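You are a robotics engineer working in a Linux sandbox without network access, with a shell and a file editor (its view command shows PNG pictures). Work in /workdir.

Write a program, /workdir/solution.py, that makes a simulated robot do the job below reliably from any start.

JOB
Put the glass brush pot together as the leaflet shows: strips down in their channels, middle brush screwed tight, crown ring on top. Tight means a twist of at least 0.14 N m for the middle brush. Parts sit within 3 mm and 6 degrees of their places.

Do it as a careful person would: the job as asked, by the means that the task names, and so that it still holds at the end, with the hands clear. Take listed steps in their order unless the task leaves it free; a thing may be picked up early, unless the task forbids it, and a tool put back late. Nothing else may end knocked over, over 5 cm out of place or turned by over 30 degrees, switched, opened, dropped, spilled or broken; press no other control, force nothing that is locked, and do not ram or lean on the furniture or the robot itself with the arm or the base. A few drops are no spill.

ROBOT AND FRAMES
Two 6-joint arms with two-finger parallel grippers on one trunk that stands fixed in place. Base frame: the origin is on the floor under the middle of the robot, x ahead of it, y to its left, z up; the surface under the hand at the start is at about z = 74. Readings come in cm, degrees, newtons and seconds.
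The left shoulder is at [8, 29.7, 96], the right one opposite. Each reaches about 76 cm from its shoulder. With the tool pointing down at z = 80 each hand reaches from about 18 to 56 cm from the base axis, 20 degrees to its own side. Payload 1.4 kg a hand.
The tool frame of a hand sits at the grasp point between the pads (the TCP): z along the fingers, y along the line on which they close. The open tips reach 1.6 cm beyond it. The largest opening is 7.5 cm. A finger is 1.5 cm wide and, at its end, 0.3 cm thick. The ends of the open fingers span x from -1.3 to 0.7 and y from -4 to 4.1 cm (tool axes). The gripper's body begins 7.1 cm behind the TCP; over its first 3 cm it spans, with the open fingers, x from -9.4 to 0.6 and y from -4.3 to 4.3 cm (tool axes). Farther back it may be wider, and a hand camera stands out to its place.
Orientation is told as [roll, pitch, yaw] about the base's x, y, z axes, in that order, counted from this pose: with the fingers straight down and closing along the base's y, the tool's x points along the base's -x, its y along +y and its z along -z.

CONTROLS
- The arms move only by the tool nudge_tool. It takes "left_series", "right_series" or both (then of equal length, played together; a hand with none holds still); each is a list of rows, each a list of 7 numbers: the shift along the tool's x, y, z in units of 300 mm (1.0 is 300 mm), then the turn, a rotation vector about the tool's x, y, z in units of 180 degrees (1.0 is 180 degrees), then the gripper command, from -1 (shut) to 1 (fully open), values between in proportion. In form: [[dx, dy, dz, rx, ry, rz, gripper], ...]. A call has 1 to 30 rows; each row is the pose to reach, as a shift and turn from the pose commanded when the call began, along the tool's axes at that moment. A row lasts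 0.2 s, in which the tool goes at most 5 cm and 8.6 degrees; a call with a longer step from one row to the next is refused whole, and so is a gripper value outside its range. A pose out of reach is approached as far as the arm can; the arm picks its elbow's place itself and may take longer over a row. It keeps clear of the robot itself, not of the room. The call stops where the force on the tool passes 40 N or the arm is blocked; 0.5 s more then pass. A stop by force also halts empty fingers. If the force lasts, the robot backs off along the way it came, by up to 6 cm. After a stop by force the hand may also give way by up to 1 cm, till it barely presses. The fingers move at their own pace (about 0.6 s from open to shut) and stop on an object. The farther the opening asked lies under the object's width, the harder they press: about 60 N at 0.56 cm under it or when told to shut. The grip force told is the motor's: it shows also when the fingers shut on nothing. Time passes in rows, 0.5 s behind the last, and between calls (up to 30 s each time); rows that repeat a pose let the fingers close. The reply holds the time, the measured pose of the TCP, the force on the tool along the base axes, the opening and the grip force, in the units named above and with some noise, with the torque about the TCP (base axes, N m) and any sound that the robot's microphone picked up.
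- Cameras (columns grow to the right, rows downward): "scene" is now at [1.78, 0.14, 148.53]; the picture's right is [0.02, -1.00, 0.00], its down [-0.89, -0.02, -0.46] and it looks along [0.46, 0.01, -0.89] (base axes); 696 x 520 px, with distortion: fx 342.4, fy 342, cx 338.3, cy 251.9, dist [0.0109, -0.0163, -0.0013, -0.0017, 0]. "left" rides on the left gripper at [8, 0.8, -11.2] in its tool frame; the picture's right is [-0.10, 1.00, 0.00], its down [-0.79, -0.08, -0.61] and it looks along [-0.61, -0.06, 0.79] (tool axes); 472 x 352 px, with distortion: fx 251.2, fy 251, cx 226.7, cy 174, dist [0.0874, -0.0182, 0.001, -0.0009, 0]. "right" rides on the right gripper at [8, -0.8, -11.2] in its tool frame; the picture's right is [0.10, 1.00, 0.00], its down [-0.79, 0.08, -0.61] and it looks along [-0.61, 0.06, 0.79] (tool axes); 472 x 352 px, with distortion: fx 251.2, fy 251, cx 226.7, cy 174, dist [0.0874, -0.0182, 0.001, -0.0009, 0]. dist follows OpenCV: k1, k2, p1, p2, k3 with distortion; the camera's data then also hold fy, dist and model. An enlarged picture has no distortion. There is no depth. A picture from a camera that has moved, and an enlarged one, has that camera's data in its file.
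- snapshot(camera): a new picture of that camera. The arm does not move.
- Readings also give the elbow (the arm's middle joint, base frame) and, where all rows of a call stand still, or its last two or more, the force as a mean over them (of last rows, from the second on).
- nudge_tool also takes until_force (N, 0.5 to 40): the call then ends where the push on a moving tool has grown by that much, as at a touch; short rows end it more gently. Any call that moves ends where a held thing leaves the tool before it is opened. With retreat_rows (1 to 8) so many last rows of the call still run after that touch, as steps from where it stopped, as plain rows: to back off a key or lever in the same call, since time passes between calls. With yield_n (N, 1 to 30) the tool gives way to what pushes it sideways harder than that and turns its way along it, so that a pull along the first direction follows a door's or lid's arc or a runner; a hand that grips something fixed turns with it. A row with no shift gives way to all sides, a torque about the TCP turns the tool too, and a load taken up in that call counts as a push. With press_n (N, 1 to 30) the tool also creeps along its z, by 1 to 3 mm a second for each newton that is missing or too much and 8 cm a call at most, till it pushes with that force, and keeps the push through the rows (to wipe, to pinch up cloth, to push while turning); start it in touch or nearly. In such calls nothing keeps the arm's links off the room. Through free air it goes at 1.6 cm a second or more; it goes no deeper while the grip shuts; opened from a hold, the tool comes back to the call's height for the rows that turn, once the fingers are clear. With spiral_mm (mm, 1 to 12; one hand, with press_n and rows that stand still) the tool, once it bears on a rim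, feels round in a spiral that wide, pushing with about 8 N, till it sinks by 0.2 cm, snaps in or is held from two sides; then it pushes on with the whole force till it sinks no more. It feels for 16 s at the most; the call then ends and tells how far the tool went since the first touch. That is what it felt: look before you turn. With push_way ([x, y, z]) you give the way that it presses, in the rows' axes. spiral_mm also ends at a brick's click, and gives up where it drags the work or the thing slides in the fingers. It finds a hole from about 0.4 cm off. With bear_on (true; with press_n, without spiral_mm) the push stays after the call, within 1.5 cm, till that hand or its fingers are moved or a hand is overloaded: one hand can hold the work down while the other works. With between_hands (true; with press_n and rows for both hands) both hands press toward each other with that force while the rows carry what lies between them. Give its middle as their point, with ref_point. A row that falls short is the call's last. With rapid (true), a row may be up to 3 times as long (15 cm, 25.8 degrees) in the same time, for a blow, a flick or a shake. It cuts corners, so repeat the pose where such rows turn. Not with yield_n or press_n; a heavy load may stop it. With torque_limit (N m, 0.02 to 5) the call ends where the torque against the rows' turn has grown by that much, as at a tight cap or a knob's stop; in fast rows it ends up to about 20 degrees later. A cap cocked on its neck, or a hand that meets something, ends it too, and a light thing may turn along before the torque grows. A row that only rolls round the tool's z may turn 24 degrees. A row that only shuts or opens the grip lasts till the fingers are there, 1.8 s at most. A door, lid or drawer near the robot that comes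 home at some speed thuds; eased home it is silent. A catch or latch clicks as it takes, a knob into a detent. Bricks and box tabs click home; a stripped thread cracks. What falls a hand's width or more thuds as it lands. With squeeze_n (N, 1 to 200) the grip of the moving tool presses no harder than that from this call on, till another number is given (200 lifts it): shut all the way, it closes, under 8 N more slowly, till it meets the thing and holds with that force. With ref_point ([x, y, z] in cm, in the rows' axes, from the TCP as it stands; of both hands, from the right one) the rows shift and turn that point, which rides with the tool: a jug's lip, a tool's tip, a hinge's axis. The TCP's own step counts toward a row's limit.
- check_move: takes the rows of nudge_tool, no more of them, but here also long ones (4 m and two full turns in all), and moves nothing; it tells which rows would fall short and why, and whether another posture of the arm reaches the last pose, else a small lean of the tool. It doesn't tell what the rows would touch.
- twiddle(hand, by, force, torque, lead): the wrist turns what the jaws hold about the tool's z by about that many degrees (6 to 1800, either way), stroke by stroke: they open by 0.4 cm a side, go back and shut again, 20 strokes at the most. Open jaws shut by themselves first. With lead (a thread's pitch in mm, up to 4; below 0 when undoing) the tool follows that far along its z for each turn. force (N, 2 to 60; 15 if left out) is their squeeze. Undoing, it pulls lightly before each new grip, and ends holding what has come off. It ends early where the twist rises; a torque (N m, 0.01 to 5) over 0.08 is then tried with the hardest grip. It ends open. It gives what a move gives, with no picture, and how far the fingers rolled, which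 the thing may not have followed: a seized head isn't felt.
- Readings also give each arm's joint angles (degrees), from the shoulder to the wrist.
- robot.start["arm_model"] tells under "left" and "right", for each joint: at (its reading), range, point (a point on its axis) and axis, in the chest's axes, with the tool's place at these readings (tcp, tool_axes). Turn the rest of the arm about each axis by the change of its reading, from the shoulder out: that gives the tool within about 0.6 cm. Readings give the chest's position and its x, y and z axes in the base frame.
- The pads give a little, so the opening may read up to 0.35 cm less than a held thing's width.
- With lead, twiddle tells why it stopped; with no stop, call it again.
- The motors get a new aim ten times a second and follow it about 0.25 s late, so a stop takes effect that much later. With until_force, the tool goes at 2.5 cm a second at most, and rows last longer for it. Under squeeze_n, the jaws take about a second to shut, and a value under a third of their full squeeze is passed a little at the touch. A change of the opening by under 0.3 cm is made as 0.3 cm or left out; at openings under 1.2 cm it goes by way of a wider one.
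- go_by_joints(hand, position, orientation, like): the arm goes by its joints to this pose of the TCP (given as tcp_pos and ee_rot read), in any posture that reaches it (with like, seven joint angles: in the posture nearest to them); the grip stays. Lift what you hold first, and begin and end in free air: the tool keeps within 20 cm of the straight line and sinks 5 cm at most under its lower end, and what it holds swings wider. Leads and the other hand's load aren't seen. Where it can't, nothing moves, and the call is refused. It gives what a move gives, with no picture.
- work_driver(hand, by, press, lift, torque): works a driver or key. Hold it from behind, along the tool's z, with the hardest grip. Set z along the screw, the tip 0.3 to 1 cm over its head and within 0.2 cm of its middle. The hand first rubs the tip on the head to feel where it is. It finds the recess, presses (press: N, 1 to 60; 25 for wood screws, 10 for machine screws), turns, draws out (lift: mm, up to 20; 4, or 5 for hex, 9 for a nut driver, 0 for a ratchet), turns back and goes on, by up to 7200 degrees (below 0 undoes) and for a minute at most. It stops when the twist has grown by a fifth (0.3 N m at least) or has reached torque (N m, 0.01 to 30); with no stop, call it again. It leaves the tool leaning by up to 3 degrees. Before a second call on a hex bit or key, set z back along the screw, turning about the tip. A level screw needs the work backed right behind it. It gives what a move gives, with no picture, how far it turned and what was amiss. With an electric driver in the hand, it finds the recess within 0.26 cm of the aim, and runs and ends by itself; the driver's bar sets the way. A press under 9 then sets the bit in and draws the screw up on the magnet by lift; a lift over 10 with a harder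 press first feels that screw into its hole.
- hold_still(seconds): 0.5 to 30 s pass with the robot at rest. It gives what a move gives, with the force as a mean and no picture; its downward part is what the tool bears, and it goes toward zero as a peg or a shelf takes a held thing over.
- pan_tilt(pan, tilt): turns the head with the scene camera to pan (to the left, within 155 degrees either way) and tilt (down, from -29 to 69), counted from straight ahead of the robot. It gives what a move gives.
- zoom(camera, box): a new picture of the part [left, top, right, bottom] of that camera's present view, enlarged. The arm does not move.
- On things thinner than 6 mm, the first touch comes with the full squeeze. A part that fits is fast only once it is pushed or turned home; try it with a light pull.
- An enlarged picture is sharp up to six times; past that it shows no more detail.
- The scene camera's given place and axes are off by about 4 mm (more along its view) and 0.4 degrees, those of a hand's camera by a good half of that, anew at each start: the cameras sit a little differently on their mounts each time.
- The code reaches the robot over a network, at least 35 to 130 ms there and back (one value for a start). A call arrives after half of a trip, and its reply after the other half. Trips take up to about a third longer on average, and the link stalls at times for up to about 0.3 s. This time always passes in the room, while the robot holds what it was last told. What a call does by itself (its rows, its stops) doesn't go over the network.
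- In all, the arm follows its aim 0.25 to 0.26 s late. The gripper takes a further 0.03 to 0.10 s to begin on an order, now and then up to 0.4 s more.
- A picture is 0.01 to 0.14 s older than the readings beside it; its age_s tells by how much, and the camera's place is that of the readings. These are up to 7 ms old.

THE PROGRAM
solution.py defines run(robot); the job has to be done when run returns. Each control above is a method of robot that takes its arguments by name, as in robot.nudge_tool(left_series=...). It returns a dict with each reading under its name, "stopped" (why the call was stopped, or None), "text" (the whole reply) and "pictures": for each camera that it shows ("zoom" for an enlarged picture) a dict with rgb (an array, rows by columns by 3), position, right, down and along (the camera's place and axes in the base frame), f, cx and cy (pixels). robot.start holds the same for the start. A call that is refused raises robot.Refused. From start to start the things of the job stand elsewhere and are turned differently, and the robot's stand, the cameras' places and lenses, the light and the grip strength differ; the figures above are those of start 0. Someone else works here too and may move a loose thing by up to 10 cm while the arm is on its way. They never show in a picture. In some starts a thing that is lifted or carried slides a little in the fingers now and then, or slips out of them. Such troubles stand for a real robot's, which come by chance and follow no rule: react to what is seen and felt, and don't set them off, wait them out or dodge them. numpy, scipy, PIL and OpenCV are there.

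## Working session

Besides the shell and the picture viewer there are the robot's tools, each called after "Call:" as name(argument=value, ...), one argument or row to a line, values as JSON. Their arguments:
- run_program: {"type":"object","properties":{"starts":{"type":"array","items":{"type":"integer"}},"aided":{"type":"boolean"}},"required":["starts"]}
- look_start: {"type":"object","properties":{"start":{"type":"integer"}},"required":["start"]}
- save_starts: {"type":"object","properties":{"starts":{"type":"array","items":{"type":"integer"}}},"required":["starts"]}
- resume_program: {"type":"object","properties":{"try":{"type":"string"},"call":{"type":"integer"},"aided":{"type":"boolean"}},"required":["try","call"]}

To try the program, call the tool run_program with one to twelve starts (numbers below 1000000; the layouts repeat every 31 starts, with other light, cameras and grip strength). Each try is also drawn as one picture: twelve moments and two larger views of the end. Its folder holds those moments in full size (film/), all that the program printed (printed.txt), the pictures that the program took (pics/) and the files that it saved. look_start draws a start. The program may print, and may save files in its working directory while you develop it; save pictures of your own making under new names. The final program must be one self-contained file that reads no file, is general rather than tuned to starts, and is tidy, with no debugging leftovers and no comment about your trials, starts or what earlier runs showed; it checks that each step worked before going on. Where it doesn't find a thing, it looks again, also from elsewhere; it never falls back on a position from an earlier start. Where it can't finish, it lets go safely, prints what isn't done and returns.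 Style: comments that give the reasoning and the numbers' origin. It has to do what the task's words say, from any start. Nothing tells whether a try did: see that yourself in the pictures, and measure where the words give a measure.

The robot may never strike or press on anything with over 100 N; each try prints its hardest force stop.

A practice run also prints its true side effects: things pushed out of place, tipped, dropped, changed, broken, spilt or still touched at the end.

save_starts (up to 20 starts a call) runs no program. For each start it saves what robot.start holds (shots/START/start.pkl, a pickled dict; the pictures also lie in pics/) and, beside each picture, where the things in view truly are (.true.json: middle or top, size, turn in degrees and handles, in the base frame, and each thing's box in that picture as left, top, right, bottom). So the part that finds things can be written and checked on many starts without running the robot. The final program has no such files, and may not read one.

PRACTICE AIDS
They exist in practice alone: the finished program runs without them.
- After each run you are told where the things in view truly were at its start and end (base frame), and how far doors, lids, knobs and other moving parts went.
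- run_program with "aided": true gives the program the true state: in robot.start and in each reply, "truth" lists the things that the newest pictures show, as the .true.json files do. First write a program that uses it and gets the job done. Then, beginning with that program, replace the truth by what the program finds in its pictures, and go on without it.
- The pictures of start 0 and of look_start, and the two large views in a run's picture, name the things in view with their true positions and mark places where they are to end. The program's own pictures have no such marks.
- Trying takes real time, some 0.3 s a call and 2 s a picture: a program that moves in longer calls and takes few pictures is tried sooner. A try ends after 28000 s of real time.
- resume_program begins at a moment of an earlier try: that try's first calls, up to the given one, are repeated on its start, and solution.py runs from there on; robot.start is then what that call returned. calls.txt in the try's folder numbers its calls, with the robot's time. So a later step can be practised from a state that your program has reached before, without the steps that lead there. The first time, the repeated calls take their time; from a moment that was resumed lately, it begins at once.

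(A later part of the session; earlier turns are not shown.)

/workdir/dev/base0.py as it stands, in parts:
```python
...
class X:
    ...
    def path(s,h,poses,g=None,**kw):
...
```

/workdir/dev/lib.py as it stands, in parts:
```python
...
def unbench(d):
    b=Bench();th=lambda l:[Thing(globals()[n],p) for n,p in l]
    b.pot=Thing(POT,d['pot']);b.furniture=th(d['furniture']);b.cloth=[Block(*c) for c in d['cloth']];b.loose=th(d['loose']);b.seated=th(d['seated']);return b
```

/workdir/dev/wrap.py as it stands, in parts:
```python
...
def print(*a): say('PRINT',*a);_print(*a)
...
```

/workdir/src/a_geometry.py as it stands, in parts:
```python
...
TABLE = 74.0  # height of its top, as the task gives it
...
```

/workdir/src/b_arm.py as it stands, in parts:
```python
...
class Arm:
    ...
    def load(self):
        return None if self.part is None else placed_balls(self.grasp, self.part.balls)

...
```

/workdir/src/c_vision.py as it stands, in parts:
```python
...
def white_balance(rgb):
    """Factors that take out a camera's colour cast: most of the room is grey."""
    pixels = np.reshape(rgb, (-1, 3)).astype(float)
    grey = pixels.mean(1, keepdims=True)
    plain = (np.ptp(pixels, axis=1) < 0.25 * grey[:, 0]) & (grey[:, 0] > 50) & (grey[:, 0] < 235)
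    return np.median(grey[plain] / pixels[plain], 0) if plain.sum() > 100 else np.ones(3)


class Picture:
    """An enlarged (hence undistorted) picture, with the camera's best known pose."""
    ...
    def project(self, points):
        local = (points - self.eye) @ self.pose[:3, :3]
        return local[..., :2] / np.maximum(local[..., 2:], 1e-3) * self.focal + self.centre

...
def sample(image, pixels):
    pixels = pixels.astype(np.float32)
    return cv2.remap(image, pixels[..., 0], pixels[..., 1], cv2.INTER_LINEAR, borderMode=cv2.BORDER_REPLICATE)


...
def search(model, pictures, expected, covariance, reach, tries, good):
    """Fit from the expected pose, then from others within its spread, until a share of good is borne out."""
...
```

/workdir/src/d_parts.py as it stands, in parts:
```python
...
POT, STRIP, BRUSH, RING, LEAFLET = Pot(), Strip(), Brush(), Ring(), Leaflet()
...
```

```bash
cd /workdir && cat dev/t_brush.py; cat dev/ed.py; cat dev/fake.py; cat src/b_arm.py
```

```text
import sys
__name__='x';exec(open('/workdir/dev/fake.py').read())
def job_at(r,part,k=0):
    job=mkjob(r);e=[e for e in logs(r) if e['kind']=='choose' and e['part']==part][k];d=e['bench'];b=job.bench;th=lambda l:[Thing(globals()[n],p) for n,p in l]
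    b.pot=Thing(POT,d['pot']);b.loose=th(d['loose']);b.seated=th(d['seated']);job.planner.mishaps=e['mishaps']
    for a,s in zip(job.rig.arms,e['arms']): a.errors=s['errors']
    return job
if len(sys.argv)>1 and sys.argv[0].endswith('t_brush.py'):
  for r in sys.argv[1:]:
    job=job_at(r,'BRUSH');p=job.planner;t=job.bench.known(BRUSH)[0];g=BRUSH.grips
    _print(r,t.pose[:3,3],t.pose[:3,2],[(_name(f.part),f.pose[:2,3]) for f in job.bench.furniture])
    for arm in job.rig.arms:
        s,h=p.picks(arm,t,g);o=p.all_places(arm,BRUSH).max(0)
        for k in range(len(s)):
            if s[k]>-np.inf or (arm.name=='right' and o[k]>-np.inf): _print('  ',arm.name,_gname(g.poses[k],3),'pick %.1f place %.1f'%(s[k],o[k]))
def sub(path,a,b):
    path=path if '/' in path else [f for f in __import__('glob').glob('/workdir/src/*.py') if f.split('/')[-1].startswith(path)][0]
    s=open(path).read(); assert s.count(a)==1,(path,s.count(a),a); open(path,'w').write(s.replace(a,b))
def cut(path,a,b,new):
    path=path if '/' in path else [f for f in __import__('glob').glob('/workdir/src/*.py') if f.split('/')[-1].startswith(path)][0]
    s=open(path).read(); assert s.count(a)==1,(path,s.count(a),a); i=s.index(a); j=len(s) if b is None else s.index(b,i+1); open(path,'w').write(s[:i]+new+s[j:])
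"""Offline stand-in: ideal kinematics, vision stubbed. usage: fake.py run..."""
import os,sys,glob,pickle
os.makedirs('/tmp/fake',exist_ok=True)
for f in sorted(glob.glob('/workdir/src/[a-z]_*.py'))+['/workdir/dev/wrap.py']: exec(compile(open(f).read(),f,'exec'))
os.chdir('/tmp/fake')
_print=__import__('builtins').print
def say(*a): 
    if VERBOSE or str(a[0]).startswith(('SETB','Trace','RES','PRINT','LAY')): _print(f'[{_STATE["calls"]} t{_STATE["t"]:.0f} c{_time.process_time()-_C0:.0f}]',*a)
def keep(*a,**k): pass
VERBOSE='-v' in sys.argv
class Fake:
    class Refused(Exception): pass
    def __init__(s):
        s.start=pickle.load(open('/workdir/shots/0/start.pkl','rb'));s.t=0;s.width={'left':0,'right':0}
        s.pose={n:frame(Rotation.from_euler('xyz',s.start[n+'_ee_rot'],degrees=True).as_matrix(),s.start[n+'_tcp_pos'])@TOOL_DOWN for n in('left','right')};s.gap={'left':7.5,'right':7.5}
    def reply(s):
        r=dict(t=s.t,stopped=None,text='',pictures={})
        for n,p in s.pose.items():
            r.update({n+'_tcp_pos':p[:3,3],n+'_ee_rot':Rotation.from_matrix((p@TOOL_DOWN)[:3,:3]).as_euler('xyz',degrees=True),n+'_contact_force':[0,0,0],n+'_wrist_torque':[0,0,0],n+'_finger_gap':s.gap[n]})
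        return r
    def nudge_tool(s,**k):
        for n in('left','right'):
            rows=k.get(n+'_series')
            if rows:
                rows=np.array(rows);assert len(rows)<=30 and np.isfinite(rows).all()
                P=s.pose[n]@from_twist(np.c_[rows[:,:3]*30,rows[:,3:6]*np.pi]);Q=np.concatenate([s.pose[n][None],P])
                cm,dg=distance(Q[:-1],Q[1:]);m=3 if k.get('rapid') else 1
                assert cm.max()<=5*m and dg.max()<=8.6*m,(cm,dg)
                s.pose[n]=P[-1];s.gap[n]=max(3.75*(rows[-1,6]+1),s.width[n]);s.t+=.2*len(rows)+.6
        r=s.reply()
        if 'torque_limit' in k:
            s.turns=getattr(s,'turns',0)+1
            if s.turns>2:
                for n in('left','right'):
                    if k.get(n+'_series'): s.pose[n]=Q[1]
                r=s.reply();r['stopped']='torque'
        return r
    def hold_still(s,**k): return s.reply()
    def zoom(s,camera,box):
        return dict(text='',pictures={'zoom':dict(rgb=np.zeros((20,20,3),np.uint8),f=100,cx=10,cy=10)})
class _F:
    def __init__(s,p): s.pose=p;s.seen=[p,p];s.share=1;s.likeness=30;s.count=100;s.counts=[50,np.random.randint(60)];s.covariance=np.eye(6)*1e-4;s.merit=40
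Surveyor.recognise=lambda self,part,pictures,expected,*a,**k:_F(expected)
Surveyor.sight_pot=lambda self,arm,picture:picture.pose
Surveyor.update=lambda self,part,count:self.rig.park()
_lay=Job.lay_down
def _lay2(self):
    arm=self.holder;part,g=arm.part,arm.grasp;lg=Job.let_go;got=[]
    def l2(s,a,*k): got.append(a.tool@g);lg(s,a,*k)
    Job.let_go=l2
    try: _lay(self)
    finally: Job.let_go=lg
    t=Thing(part,got[0]);t.pose=shift(z=TABLE-t.corners[:,2].min())@t.pose;self.bench.loose.append(t);say('LAID',placed(t.pose,[part.middle])[0],t.pose[:3,2])
Job.lay_down=_lay2
_sw=Job.sweep
def _sw2(self,thing,arm,start,end):
    _sw(self,thing,arm,start,end);thing.pose=shift(*(end-start)[:3,3]*5/6)@thing.pose;self.bench.loose.append(thing)
Job.sweep=_sw2
Surveyor.settle_in=lambda self:None
Surveyor.pot_now=lambda self,sh:self.bench.pot.pose
def _fs(self,part):
    self.rig.park();return [i for i,s in enumerate(self.bench.pot.pose@part.seats[:part.count]) if not any(t.part is part and length(t.pose[:3,3]-s[:3,3])<1 for t in self.bench.seated)]
Surveyor.find_seated=_fs
@_hook(Job,'close_on')
def _(old,self,arm,tool,width,sq): self.rig.robot._r.width[arm.name]=width[1] if width[0]==width[1] else 0.35;return old(self,arm,tool,width,sq)
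def logs(path):
    out=[]
    with open(f'/workdir/runs/{path}/log.pkl','rb') as f:
        while True:
            try: out.append(pickle.load(f))
            except EOFError: return out
def mkjob(r):
    L=logs(r);e=[e for e in L if e['kind'] in('end','choose')][0];d=e['bench'];job=Job(_Proxy(Fake()));b=job.bench;th=lambda l:[Thing(globals()[n],p) for n,p in l]
    b.pot=Thing(POT,d['pot']);b.furniture=th(d['furniture']);b.cloth=[Block(*c) for c in d['cloth']];b.loose=th(d['loose']);job.rig.head=e['head']
    if r[:3]<='012':
        for t in [b.pot]+b.loose: t.pose=shift(z=.25)@t.pose
    for t in b.loose: t.pose=shift(z=max(0,TABLE-t.corners[:,2].min()))@t.pose
    job.rig.park(blocks=[PLATE,MAST,UNEXPLORED]);return job
if __name__=='__main__':
  for r in [a for a in sys.argv[1:] if a[0]!='-']:
    job=mkjob(r)
    try: job.do()
    except Exception: say(traceback.format_exc())
    say('RESULT',r,len(job.bench.seated))

# ---------------------------------------------------------------- the arms

# Link lengths and joint ranges are those of robot.start["arm_model"], with both arms' angles
# counted the same way round and zero where the upper arm stands upright and the tool points down.
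UPPER_ARM, FOREARM, WRIST_DROP = 26.4, (24.5, 0.0, 6.0), 7.4
TOOL_DOWN = np.diag([-1.0, 1.0, -1.0, 1.0])
TCP_FROM_WRIST = np.array([4.4, 0.0, 16.63])
JOINT_LOW = np.array([-100.0, -88.0, -88.0, -178.0, -88.0, -118.0])
JOINT_HIGH = np.array([100.0, 118.0, 85.0, -2.0, 88.0, 118.0])
REACH_PER_DEGREE = np.array([1.0, 0.9, 0.7, 0.5, 0.45, 0.25])  # cm that each joint moves the hand at most
OPEN = 7.5       # largest opening
PLAY = 0.13      # the first joint truly lags its reading by about this much, either way
FINGERTIP = 1.6  # how far the tips reach beyond the TCP

# The hand as balls, in tool axes, measured on side views of it. A finger is a triangular plate
# with its straight edge at x = 0.65, 0.3 thick at the tip and 2.4 at its root; y counts from its pad.
FINGER = np.vstack([
    beads((0.4, 0.2, 1.35), (-0.3, 0.2, 1.35), 0.25, 3),
    beads((0.4, 0.25, 0.85), (-0.8, 0.25, 0.85), 0.28, 4),
    beads((0.35, 0.3, 0.2), (-1.4, 0.3, 0.2), 0.33, 4),
    beads((0.3, 0.35, -0.55), (-2.1, 0.35, -0.55), 0.4, 4),
    beads((0.2, 0.45, -1.4), (-2.8, 0.45, -1.4), 0.5, 4),
    beads((0.0, 0.7, -2.6), (-3.7, 0.7, -2.6), 0.75, 4),
    beads((-0.3, 1.0, -4.1), (-5.2, 1.0, -4.1), 1.05, 4),
    beads((-0.5, 1.25, -6.3), (-8.5, 1.25, -6.3), 1.4, 5)])
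PALM = np.vstack([beads((-0.7, y, -8.3), (-8.3, y, -8.3), 1.55, 4) for y in (-3.0, 0.0, 3.0)] + [
    beads((-4.4, 0, -12.0), (-4.4, 0, -16.0), 3.2, 2),
    beads((-0.5, 0, -12.2), (6.0, 0, -12.2), 1.0, 5),  # the camera's stalk
    [(8.5, 0, -12.2, 2.4), (-8.5, 0, -10.2, 1.8)]])
# Upper arm, forearm and wrist, each in its own frame.
LINKS = (beads((0, 0, 5), (0, 0, UPPER_ARM), 4.8, 4),
         beads((5, 0, 6), (22, 0, 6), 4.2, 4),
         np.array([(0, 0, 0, 4.6), (4.5, 0, -2.5, 4.0), (5.5, 0, -7.4, 4.4)]))


def hand_balls(opening):
    finger = FINGER + np.multiply.outer(opening, [[0, 0.5, 0, 0]])
    return np.concatenate([finger, finger * [1, -1, 1, 1], np.broadcast_to(PALM, np.shape(opening) + PALM.shape)], -2)


def own_gap(balls):
    """Gap between an arm's hand and its upper arm and elbow, whose balls are a centimetre too big there."""
    return ball_gap(balls[..., :6, :], balls[..., 11:, :]) + 1


def link_poses(joints):
    """Upper arm, forearm, wrist and tool in the frame of the arm's foot."""
    q = np.moveaxis(joints, -1, 0)
    upper = spin(Z, q[0]) @ shift(x=2.0) @ spin(Y, q[1])
    fore = upper @ shift(z=UPPER_ARM) @ spin(Y, q[2])
    wrist = fore @ shift(*FOREARM) @ spin(Y, q[3])
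    tool = wrist @ shift(z=-WRIST_DROP) @ spin(X, q[4]) @ spin(Z, q[5]) @ TOOL_DOWN @ shift(*TCP_FROM_WRIST)
    return upper, fore, wrist, tool


def joints_for(tool):
    """Inverse of link_poses, elbow up (the only posture that the ranges allow); NaN out of reach."""
    x, y, z = np.moveaxis(tool[..., :3, 3] - tool[..., :3, :3] @ TCP_FROM_WRIST, -1, 0)
    swing = np.arctan2(y, x)
    rest = spin(Z, -np.degrees(swing)) @ tool @ TOOL_DOWN
    # The hand's pitch is told from -240 to 120 degrees, which is where the joints can take it.
    pitch = (np.arctan2(rest[..., 0, 2], rest[..., 2, 2]) + 4.2) % (2 * np.pi) - 4.2
    lean = np.arcsin(np.clip(-rest[..., 1, 2], -1, 1))
    roll = np.arctan2(rest[..., 1, 0], rest[..., 1, 1])
    out = np.hypot(x, y) - 2.0 + WRIST_DROP * np.sin(pitch)
    up = z + WRIST_DROP * np.cos(pitch)
    forearm = length(FOREARM)
    cosine = (out ** 2 + up ** 2 - UPPER_ARM ** 2 - forearm ** 2) / (2 * UPPER_ARM * forearm)
    bend = np.arccos(np.where(abs(cosine) < 1, cosine, np.nan))
    shoulder = np.arctan2(out, up) - np.arctan2(forearm * np.sin(bend), UPPER_ARM + forearm * cosine)
    elbow = bend - np.arctan2(FOREARM[0], FOREARM[2])
    return np.degrees(np.stack([swing, shoulder, elbow, pitch - shoulder - elbow, lean, roll], -1))


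def joint_room(joints):
    """Degrees left to the nearest end of a range; the stretched elbow (-76) counts as one."""
    left = np.minimum(joints - JOINT_LOW, JOINT_HIGH - joints).min(-1)
    return np.nan_to_num(np.minimum(left, (joints[..., 2] + 76) / 3), nan=-90.0)


class Arm:
    """One arm: what it reads, what it was told, and where it truly is."""

    # What calibration solves for, with the sizes that the robot's description lets one expect:
    # joint zeros, the camera's mount, the arm's foot, sag of the three lifting joints per cm of
    # lever, and the play in the first joint (the only one that gravity doesn't hold to one side).
    ERRORS = np.r_[0.8, 0.8, 1.0, 3.0, 3.0, 3.5, [0.25] * 3, [0.005] * 3, [0.45] * 3, 0.014, 0.014, 0.006,
                   0.01, 0.01, 0.03, 0.08]

    def __init__(self, name, start):
        self.name = name
        self.side = 1 if name == "left" else -1
        self.foot = shift(6.0, 30.0 * self.side, 96.0)
        self.errors = np.zeros(len(self.ERRORS))
        self.sightings = []
        self.joints = None
        self.play = 0.0                 # -1 .. 1: the side of its play that the first joint lies on
        self.read(start)
        self.aim = self.joints.copy()   # the commanded joints; no reading tells them
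        self.opening = OPEN             # commanded
        self.part = self.grasp = None   # the part held, and its pose in the tool's frame
        self.engaged = False            # the fingers are round something, or on their way to it
        self.mount = inverse(self.as_read(self.joints)) @ camera_pose(start["pictures"][name])

    @property
    def parked(self):
        """Swung outward and drawn in, the arm hides nothing of the table from the head.

        With a part, which might slip, it stays well over the table and leaves only the pot in view.
        """
        swing, *rest = (6, 10, 5, -35, 0, 0) if self.part else (50, -15, 10, -20, 0, 0)
        return np.array([swing * self.side, *rest], float)

    def read(self, reply):
        """Take in a reply. The joints are worked out from the tool's pose, so that the two agree exactly."""
        turn = Rotation.from_euler("xyz", reply[self.name + "_ee_rot"], degrees=True).as_matrix()
        joints = joints_for(inverse(self.foot) @ frame(turn, reply[self.name + "_tcp_pos"]) @ TOOL_DOWN)
        if self.joints is not None:
            self.play = np.clip(self.play + (joints[0] - self.joints[0]) / PLAY, -1, 1)
        self.joints = joints
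        self.gap = reply[self.name + "_finger_gap"]

    def as_read(self, joints):
        """The tool's pose as the robot would tell it, and takes its commands."""
        return self.foot @ link_poses(joints)[3]

    def true_joints(self, joints, errors, play):
        """The joint angles once their zeros, sag and play are allowed for."""
        true = joints + errors[:6]
        # The levers of gravity; the hand's weight acts about 15 cm beyond the wrist.
        pitch = np.radians(np.cumsum(true[..., 1:4], -1))
        hand = -15 * np.sin(pitch[..., 2])
        fore = hand / 2 + FOREARM[0] * np.cos(pitch[..., 1])
        whole = fore + UPPER_ARM * np.sin(pitch[..., 0])
        true[..., 1:4] += errors[18:21] * np.stack([whole, fore, hand], -1)
        true[..., 0] -= (PLAY + errors[21]) * play
        return true

    def links(self, joints, play=0.0, errors=None):
        """The true poses of upper arm, forearm, wrist and tool."""
        errors = self.errors if errors is None else errors
        foot = self.foot @ from_twist(errors[12:18])
        return [foot @ link for link in link_poses(self.true_joints(joints, errors, play))]

    @property
    def tool(self):
        return self.links(self.joints, self.play)[3]

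    def camera(self, joints, play=0.0, errors=None):
        errors = self.errors if errors is None else errors
        return self.links(joints, play, errors)[3] @ self.mount @ from_twist(errors[6:12])

    def solve(self, tool, play=0.0):
        """The joint readings at which the tool truly has this pose."""
        true = joints_for(inverse(self.foot @ from_twist(self.errors[12:18])) @ tool)
        guess = true - self.errors[:6]
        return guess + true - self.true_joints(guess, self.errors, play)

    def balls(self, joints, opening=None, load=None):
        """The arm as balls; load is more balls in the tool's frame."""
        hand = hand_balls(self.gap if opening is None else opening)
        bodies = LINKS + (hand if load is None else np.vstack([hand, load]),)
        return np.concatenate([placed_balls(*pair) for pair in zip(self.links(joints), bodies)], -2)

    @property
    def load(self):
        return None if self.part is None else placed_balls(self.grasp, self.part.balls)

    def calibrate(self, picture, pot, seen, covariance):
        """Take in one more sighting of the pot by the hand's camera, and solve for the errors anew."""
        # The floor is what this model of the arm leaves unexplained.
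        weight = np.linalg.cholesky(np.linalg.inv(covariance + spread(0.05, 0.1))).T
        self.sightings.append((picture.joints, picture.play, inverse(picture.pose) @ seen, weight, pot))
        joints, plays, views, weights, pots = map(np.array, zip(*self.sightings))

        def misfit(scaled):
            miss = to_twist(inverse(pots) @ self.camera(joints, plays, scaled * self.ERRORS) @ views)
            miss = (weights @ miss[..., None])[..., 0]
            # Softened beyond three deviations, so that one false fit can't bend the whole.
            return np.r_[(miss / (1 + (length(miss)[:, None] / 6) ** 2) ** 0.25).ravel(), scaled]

        self.errors = least_squares(misfit, self.errors / self.ERRORS).x * self.ERRORS
```

```bash
cd /workdir && cat > dev/t_table.py <<'E'
from dev.lib import *
import json,os,re
from PIL import Image
def wide_of(r):
    fs=sorted(glob.glob(f'runs/{r}/pics/*_zoom.png'),key=lambda f:int(re.search(r'(\d+)_zoom',f).group(1)));f=fs[0]
    p=json.load(open(f[:-4]+'.json'));p['rgb']=np.array(Image.open(f).convert('RGB'))
    with open(f'runs/{r}/log.pkl','rb') as h:
        while True:
            e=pickle.load(h)
            if e['kind']=='choose': break
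    bal=white_balance(np.array(Image.open(f'runs/{r}/pics/000_scene.png').convert('RGB')))
    return Picture(p,e['head'],bal,np.zeros((0,4))),unbench(e['bench'])
def profiles(wide,bench):
    feet=np.vstack([t.corners for t in bench.furniture if t.part is not LEAFLET]+[bench.pot.corners])
    low,high=feet.min(0),feet.max(0)
    out=[]
    for axis,sign in((X,-1),(Y,-1),(Y,1)):
        steps=(high if sign>0 else low)[axis]+sign*np.arange(0.5,25,0.25)
        pts=np.zeros((len(steps),60,3));pts[...,Z]=TABLE;pts[...,axis]=steps[:,None];pts[...,1-axis]=np.linspace(low,high,60)[:,1-axis]
        rgb=sample(wide.rgb,wide.project(pts))
        c=(abs(rgb[4:]-rgb[:-4]).max(-1)/(rgb[4:]+rgb[:-4]+20).mean(-1))
        out.append((steps[2:-2],np.percentile(c,40,axis=1)))
    return out
if __name__=='__main__':
  rows=[]
  runs=sorted([r for r in os.listdir('runs') if r[:3]>='017' and os.path.exists(f'runs/{r}/log.pkl')],key=lambda r:(int(r.split('start')[1])%31,r))
  for r in runs:
    try: wide,b=wide_of(r)
    except Exception as e: print(r,e);continue
    s=''
    for st,c in profiles(wide,b):
        k=np.argmax(c>0.03) if (c>0.03).any() else -1
        s+=' | from %.1f edge %.1f before %.3f peak %.3f'%(st[0],st[k],c[:max(k-3,1)].max(),c[k:k+5].max())
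    print(int(r.split('start')[1])%31,r,s)
E
./py dev/t_table.py
```

```text
0 017_start0  | from 26.5 edge 23.2 before 0.007 peak 0.446 | from -50.3 edge -56.8 before 0.007 peak 0.155 | from 41.3 edge 45.1 before 0.027 peak 0.047
0 019_start31  | from 26.7 edge 23.7 before 0.008 peak 0.419 | from -50.0 edge -56.5 before 0.011 peak 0.154 | from 41.6 edge 43.9 before 0.024 peak 0.036
0 022_start62  | from 26.8 edge 23.8 before 0.006 peak 0.449 | from -50.1 edge -56.6 before 0.008 peak 0.158 | from 41.6 edge 44.8 before 0.024 peak 0.066
1 017_start1  | from 34.0 edge 27.5 before 0.010 peak 0.477 | from -56.0 edge -56.0 before 0.035 peak 0.035 | from 27.4 edge 37.4 before 0.019 peak 0.492
1 018_start1  | from 34.0 edge 27.5 before 0.010 peak 0.483 | from -56.0 edge -56.0 before 0.036 peak 0.036 | from 27.4 edge 37.4 before 0.022 peak 0.478
1 021_start32  | from 34.3 edge 28.1 before 0.010 peak 0.474 | from -60.7 edge -72.2 before 0.005 peak 0.160 | from 26.5 edge 26.5 before 0.030 peak 0.030
1 022_start63  | from 34.0 edge 27.7 before 0.010 peak 0.500 | from -60.9 edge -72.4 before 0.007 peak 0.158 | from 26.4 edge 36.4 before 0.028 peak 0.549
2 017_start2  | from 29.7 edge 28.5 before 0.004 peak 0.448 | from -62.3 edge -71.5 before 0.004 peak 0.160 | from 29.9 edge 37.2 before 0.014 peak 0.568
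2 018_start2  | from 29.8 edge 28.5 before 0.005 peak 0.445 | from -62.2 edge -71.5 before 0.004 peak 0.162 | from 29.9 edge 37.2 before 0.013 peak 0.552
2 019_start33  | from 29.0 edge 28.5 before 0.007 peak 0.448 | from -65.7 edge -71.4 before 0.006 peak 0.162 | from 29.9 edge 37.2 before 0.018 peak 0.543
2 022_start64  | from 29.0 edge 28.3 before 0.004 peak 0.471 | from -63.0 edge -72.0 before 0.004 peak 0.149 | from 29.4 edge 36.7 before 0.012 peak 0.538
3 018_start3  | from 29.4 edge 23.7 before 0.010 peak 0.446 | from -38.9 edge -56.4 before 0.012 peak 0.154 | from 47.0 edge 52.2 before 0.011 peak 0.381
3 021_start34  | from 29.3 edge 23.8 before 0.008 peak 0.445 | from -39.0 edge -56.5 before 0.009 peak 0.144 | from 47.0 edge 52.0 before 0.011 peak 0.412Traceback (most recent call last):
  File "/workdir/dev/t_table.py", line 33, in <module>
    s+=' | from %.1f edge %.1f before %.3f peak %.3f'%(st[0],st[k],c[:max(k-3,1)].max(),c[k:k+5].max())
                                                                                        ~~~~~~~~~~~~^^
    return umr_maximum(a, axis, None, out, keepdims, initial, where)
ValueError: zero-size array to reduction operation maximum which has no identity
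```

```bash
cd /workdir && sed -i 's/np.percentile(c,40,axis=1)/np.percentile(c,25,axis=1)/; s/c>0.03/c>0.06/g; s/c\[k:k+5\].max()/c[k:k+5].max(initial=0)/' dev/t_table.py && ./py dev/t_table.py
```

```text
0 017_start0  | from 26.5 edge 23.2 before 0.004 peak 0.389 | from -50.3 edge -56.8 before 0.005 peak 0.148 | from 41.3 edge 52.1 before 0.018 peak 0.409
0 019_start31  | from 26.7 edge 23.5 before 0.006 peak 0.381 | from -50.0 edge -56.8 before 0.009 peak 0.139 | from 41.6 edge 52.1 before 0.022 peak 0.377
0 022_start62  | from 26.8 edge 23.6 before 0.004 peak 0.420 | from -50.1 edge -56.6 before 0.005 peak 0.152 | from 41.6 edge 52.1 before 0.022 peak 0.411
1 017_start1  | from 34.0 edge 27.5 before 0.007 peak 0.400 | from -56.0 edge -71.5 before 0.018 peak 0.150 | from 27.4 edge 37.4 before 0.015 peak 0.463
1 018_start1  | from 34.0 edge 27.5 before 0.007 peak 0.413 | from -56.0 edge -71.5 before 0.018 peak 0.154 | from 27.4 edge 37.4 before 0.016 peak 0.449
1 021_start32  | from 34.3 edge 28.1 before 0.006 peak 0.422 | from -60.7 edge -72.2 before 0.004 peak 0.154 | from 26.5 edge 36.8 before 0.022 peak 0.504
1 022_start63  | from 34.0 edge 27.7 before 0.007 peak 0.462 | from -60.9 edge -72.4 before 0.005 peak 0.140 | from 26.4 edge 36.6 before 0.024 peak 0.525
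2 017_start2  | from 29.7 edge 28.5 before 0.003 peak 0.405 | from -62.3 edge -71.5 before 0.003 peak 0.155 | from 29.9 edge 37.4 before 0.008 peak 0.536
2 018_start2  | from 29.8 edge 28.5 before 0.004 peak 0.419 | from -62.2 edge -71.5 before 0.003 peak 0.152 | from 29.9 edge 37.4 before 0.008 peak 0.531
2 019_start33  | from 29.0 edge 28.3 before 0.006 peak 0.410 | from -65.7 edge -71.7 before 0.005 peak 0.153 | from 29.9 edge 37.2 before 0.010 peak 0.528
2 022_start64  | from 29.0 edge 28.0 before 0.003 peak 0.433 | from -63.0 edge -72.2 before 0.004 peak 0.141 | from 29.4 edge 36.7 before 0.009 peak 0.522
3 018_start3  | from 29.4 edge 23.4 before 0.007 peak 0.368 | from -38.9 edge -56.6 before 0.010 peak 0.144 | from 47.0 edge 52.2 before 0.007 peak 0.298
3 021_start34  | from 29.3 edge 23.5 before 0.006 peak 0.410 | from -39.0 edge -56.7 before 0.006 peak 0.133 | from 47.0 edge 52.3 before 0.008 peak 0.263
4 018_start4  | from 3.6 edge -19.6 before 0.005 peak 0.000 | from -44.1 edge -58.9 before 0.046 peak 0.150 | from 50.7 edge 73.9 before 0.004 peak 0.000
4 021_start35  | from 2.1 edge -21.1 before 0.005 peak 0.000 | from -45.0 edge -59.5 before 0.035 peak 0.097 | from 49.8 edge 73.1 before 0.005 peak 0.000
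5 017_start5  | from 30.8 edge 27.8 before 0.005 peak 0.404 | from -57.7 edge -62.2 before 0.005 peak 0.146 | from 42.2 edge 46.7 before 0.008 peak 0.484
5 018_start5  | from 30.6 edge 27.6 before 0.005 peak 0.407 | from -57.8 edge -62.3 before 0.005 peak 0.148 | from 42.2 edge 46.7 before 0.008 peak 0.485
5 021_start36  | from 30.9 edge 28.1 before 0.004 peak 0.435 | from -57.5 edge -62.0 before 0.002 peak 0.146 | from 42.3 edge 46.8 before 0.004 peak 0.432
6 017_start6  | from 34.1 edge 28.6 before 0.009 peak 0.454 | from -44.1 edge -56.4 before 0.004 peak 0.150 | from 42.5 edge 52.5 before 0.035 peak 0.422
6 019_start37  | from 33.3 edge 27.8 before 0.009 peak 0.469 | from -44.7 edge -56.9 before 0.005 peak 0.143 | from 42.0 edge 52.0 before 0.043 peak 0.404
6 022_start68  | from 33.2 edge 27.9 before 0.009 peak 0.366 | from -44.4 edge -56.7 before 0.005 peak 0.145 | from 42.4 edge 52.4 before 0.037 peak 0.324
7 019_start38  | from 30.6 edge 27.9 before 0.005 peak 0.441 | from -46.0 edge -52.3 before 0.007 peak 0.146 | from 47.4 edge 47.4 before 0.146 peak 0.146
7 022_start69  | from 31.1 edge 28.4 before 0.008 peak 0.451 | from -46.0 edge -52.3 before 0.006 peak 0.140 | from 47.4 edge 47.4 before 0.105 peak 0.105
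018_start8 Ran out of input
8 019_start8  | from 25.0 edge 23.5 before 0.004 peak 0.462 | from -59.8 edge -66.3 before 0.005 peak 0.098 | from 30.9 edge 42.7 before 0.025 peak 0.396
8 021_start39  | from 25.1 edge 23.6 before 0.002 peak 0.463 | from -60.5 edge -67.5 before 0.005 peak 0.160 | from 30.1 edge 41.9 before 0.029 peak 0.423
9 018_start9  | from 38.5 edge 33.0 before 0.007 peak 0.489 | from -58.6 edge -62.1 before 0.004 peak 0.154 | from 36.8 edge 46.8 before 0.030 peak 0.444
9 021_start40  | from 39.1 edge 33.6 before 0.007 peak 0.486 | from -58.5 edge -62.0 before 0.005 peak 0.157 | from 36.7 edge 46.7 before 0.030 peak 0.457
10 018_start10  | from 25.3 edge 23.1 before 0.003 peak 0.401 | from -56.3 edge -56.3 before 0.063 peak 0.063 | from 37.5 edge 42.0 before 0.005 peak 0.416
10 022_start72  | from 25.6 edge 23.3 before 0.005 peak 0.390 | from -56.0 edge -56.0 before 0.064 peak 0.064 | from 37.8 edge 42.3 before 0.009 peak 0.418
11 018_start11  | from 28.4 edge 23.1 before 0.005 peak 0.404 | from -52.3 edge -52.3 before 0.063 peak 0.063 | from 37.0 edge 37.0 before 0.161 peak 0.161
11 021_start42  | from 28.4 edge 22.9 before 0.007 peak 0.425 | from -52.0 edge -52.0 before 0.082 peak 0.082 | from 37.3 edge 37.3 before 0.173 peak 0.173
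12 017_start12  | from 39.7 edge 33.2 before 0.011 peak 0.441 | from -57.4 edge -61.9 before 0.006 peak 0.141 | from 36.7 edge 47.2 before 0.052 peak 0.421
12 018_start12  | from 39.7 edge 33.2 before 0.011 peak 0.448 | from -57.4 edge -61.9 before 0.006 peak 0.137 | from 36.9 edge 47.2 before 0.028 peak 0.409
12 021_start43  | from 39.6 edge 33.1 before 0.009 peak 0.441 | from -57.5 edge -62.0 before 0.007 peak 0.165 | from 36.4 edge 46.9 before 0.040 peak 0.502
13 018_start13  | from 22.7 edge 19.7 before 0.006 peak 0.270 | from -66.5 edge -66.5 before 0.130 peak 0.130 | from 27.4 edge 37.1 before 0.056 peak 0.530
13 021_start44  | from 23.5 edge 20.5 before 0.003 peak 0.274 | from -66.5 edge -66.5 before 0.097 peak 0.097 | from 27.2 edge 27.2 before 0.122 peak 0.122
13 022_start75  | from 22.3 edge 19.3 before 0.006 peak 0.300 | from -66.6 edge -66.6 before 0.234 peak 0.234 | from 27.0 edge 27.0 before 0.073 peak 0.073
14 019_start45  | from 33.6 edge 32.9 before 0.007 peak 0.436 | from -55.0 edge -61.8 before 0.004 peak 0.148 | from 44.7 edge 47.2 before 0.005 peak 0.465
14 022_start76  | from 35.1 edge 33.3 before 0.004 peak 0.421 | from -17.1 edge -40.3 before 0.003 peak 0.000 | from 44.8 edge 47.3 before 0.003 peak 0.371
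15 019_start15  | from 30.3 edge 24.3 before 0.005 peak 0.380 | from -54.4 edge -61.9 before 0.004 peak 0.151 | from 41.1 edge 47.1 before 0.013 peak 0.415
15 022_start77  | from 29.0 edge 23.0 before 0.006 peak 0.422 | from -55.4 edge -62.9 before 0.004 peak 0.143 | from 40.2 edge 46.2 before 0.017 peak 0.397
16 017_start16  | from 34.6 edge 33.6 before 0.004 peak 0.476 | from -51.4 edge -57.2 before 0.005 peak 0.147 | from 41.8 edge 41.8 before 0.189 peak 0.189
16 019_start47  | from 33.6 edge 32.4 before 0.005 peak 0.489 | from -51.0 edge -56.7 before 0.002 peak 0.152 | from 42.2 edge 42.2 before 0.162 peak 0.162
16 022_start78  | from 34.0 edge 33.0 before 0.004 peak 0.500 | from -51.0 edge -56.7 before 0.004 peak 0.144 | from 42.3 edge 42.3 before 0.189 peak 0.189
17 019_start17  | from 34.1 edge 27.9 before 0.005 peak 0.472 | from -60.6 edge -67.1 before 0.027 peak 0.156 | from 34.7 edge 42.7 before 0.004 peak 0.416
17 021_start48  | from 34.7 edge 28.5 before 0.006 peak 0.462 | from -61.1 edge -67.6 before 0.051 peak 0.149 | from 34.3 edge 42.1 before 0.005 peak 0.421
18 017_start18  | from 38.6 edge 33.3 before 0.006 peak 0.499 | from -62.3 edge -66.8 before 0.006 peak 0.144 | from 36.6 edge 36.6 before 0.195 peak 0.195
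18 018_start18  | from 38.6 edge 33.4 before 0.006 peak 0.498 | from -62.3 edge -66.8 before 0.005 peak 0.143 | from 36.6 edge 36.6 before 0.194 peak 0.194
18 019_start18  | from 38.6 edge 33.4 before 0.006 peak 0.482 | from -62.2 edge -66.7 before 0.005 peak 0.145 | from 36.6 edge 36.6 before 0.200 peak 0.200
18 021_start49  | from 37.9 edge 32.9 before 0.006 peak 0.418 | from -62.9 edge -67.9 before 0.006 peak 0.139 | from 35.9 edge 35.9 before 0.100 peak 0.100
18 022_start80  | from 38.5 edge 33.5 before 0.007 peak 0.457 | from -62.4 edge -68.2 before 0.051 peak 0.141 | from 36.3 edge 36.3 before 0.127 peak 0.127
19 019_start19  | from 27.8 edge 22.5 before 0.011 peak 0.402 | from -47.5 edge -57.0 before 0.057 peak 0.162 | from 42.0 edge 42.0 before 0.143 peak 0.143
19 020_start19  | from 27.9 edge 22.6 before 0.011 peak 0.411 | from -47.4 edge -47.4 before 0.070 peak 0.070 | from 42.0 edge 42.0 before 0.125 peak 0.125
19 020_start50  | from 27.6 edge 22.3 before 0.009 peak 0.421 | from -47.4 edge -47.4 before 0.065 peak 0.065 | from 41.9 edge 41.9 before 0.164 peak 0.164
19 022_start81  | from 28.5 edge 23.3 before 0.008 peak 0.403 | from -46.6 edge -46.6 before 0.110 peak 0.110 | from 42.6 edge 42.6 before 0.165 peak 0.165
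20 019_start20  | from 32.3 edge 28.1 before 0.006 peak 0.426 | from -57.2 edge -66.5 before 0.005 peak 0.160 | from 33.7 edge 42.2 before 0.021 peak 0.389
20 021_start51  | from 32.1 edge 27.9 before 0.007 peak 0.449 | from -57.2 edge -67.0 before 0.006 peak 0.165 | from 33.9 edge 42.4 before 0.020 peak 0.393
```

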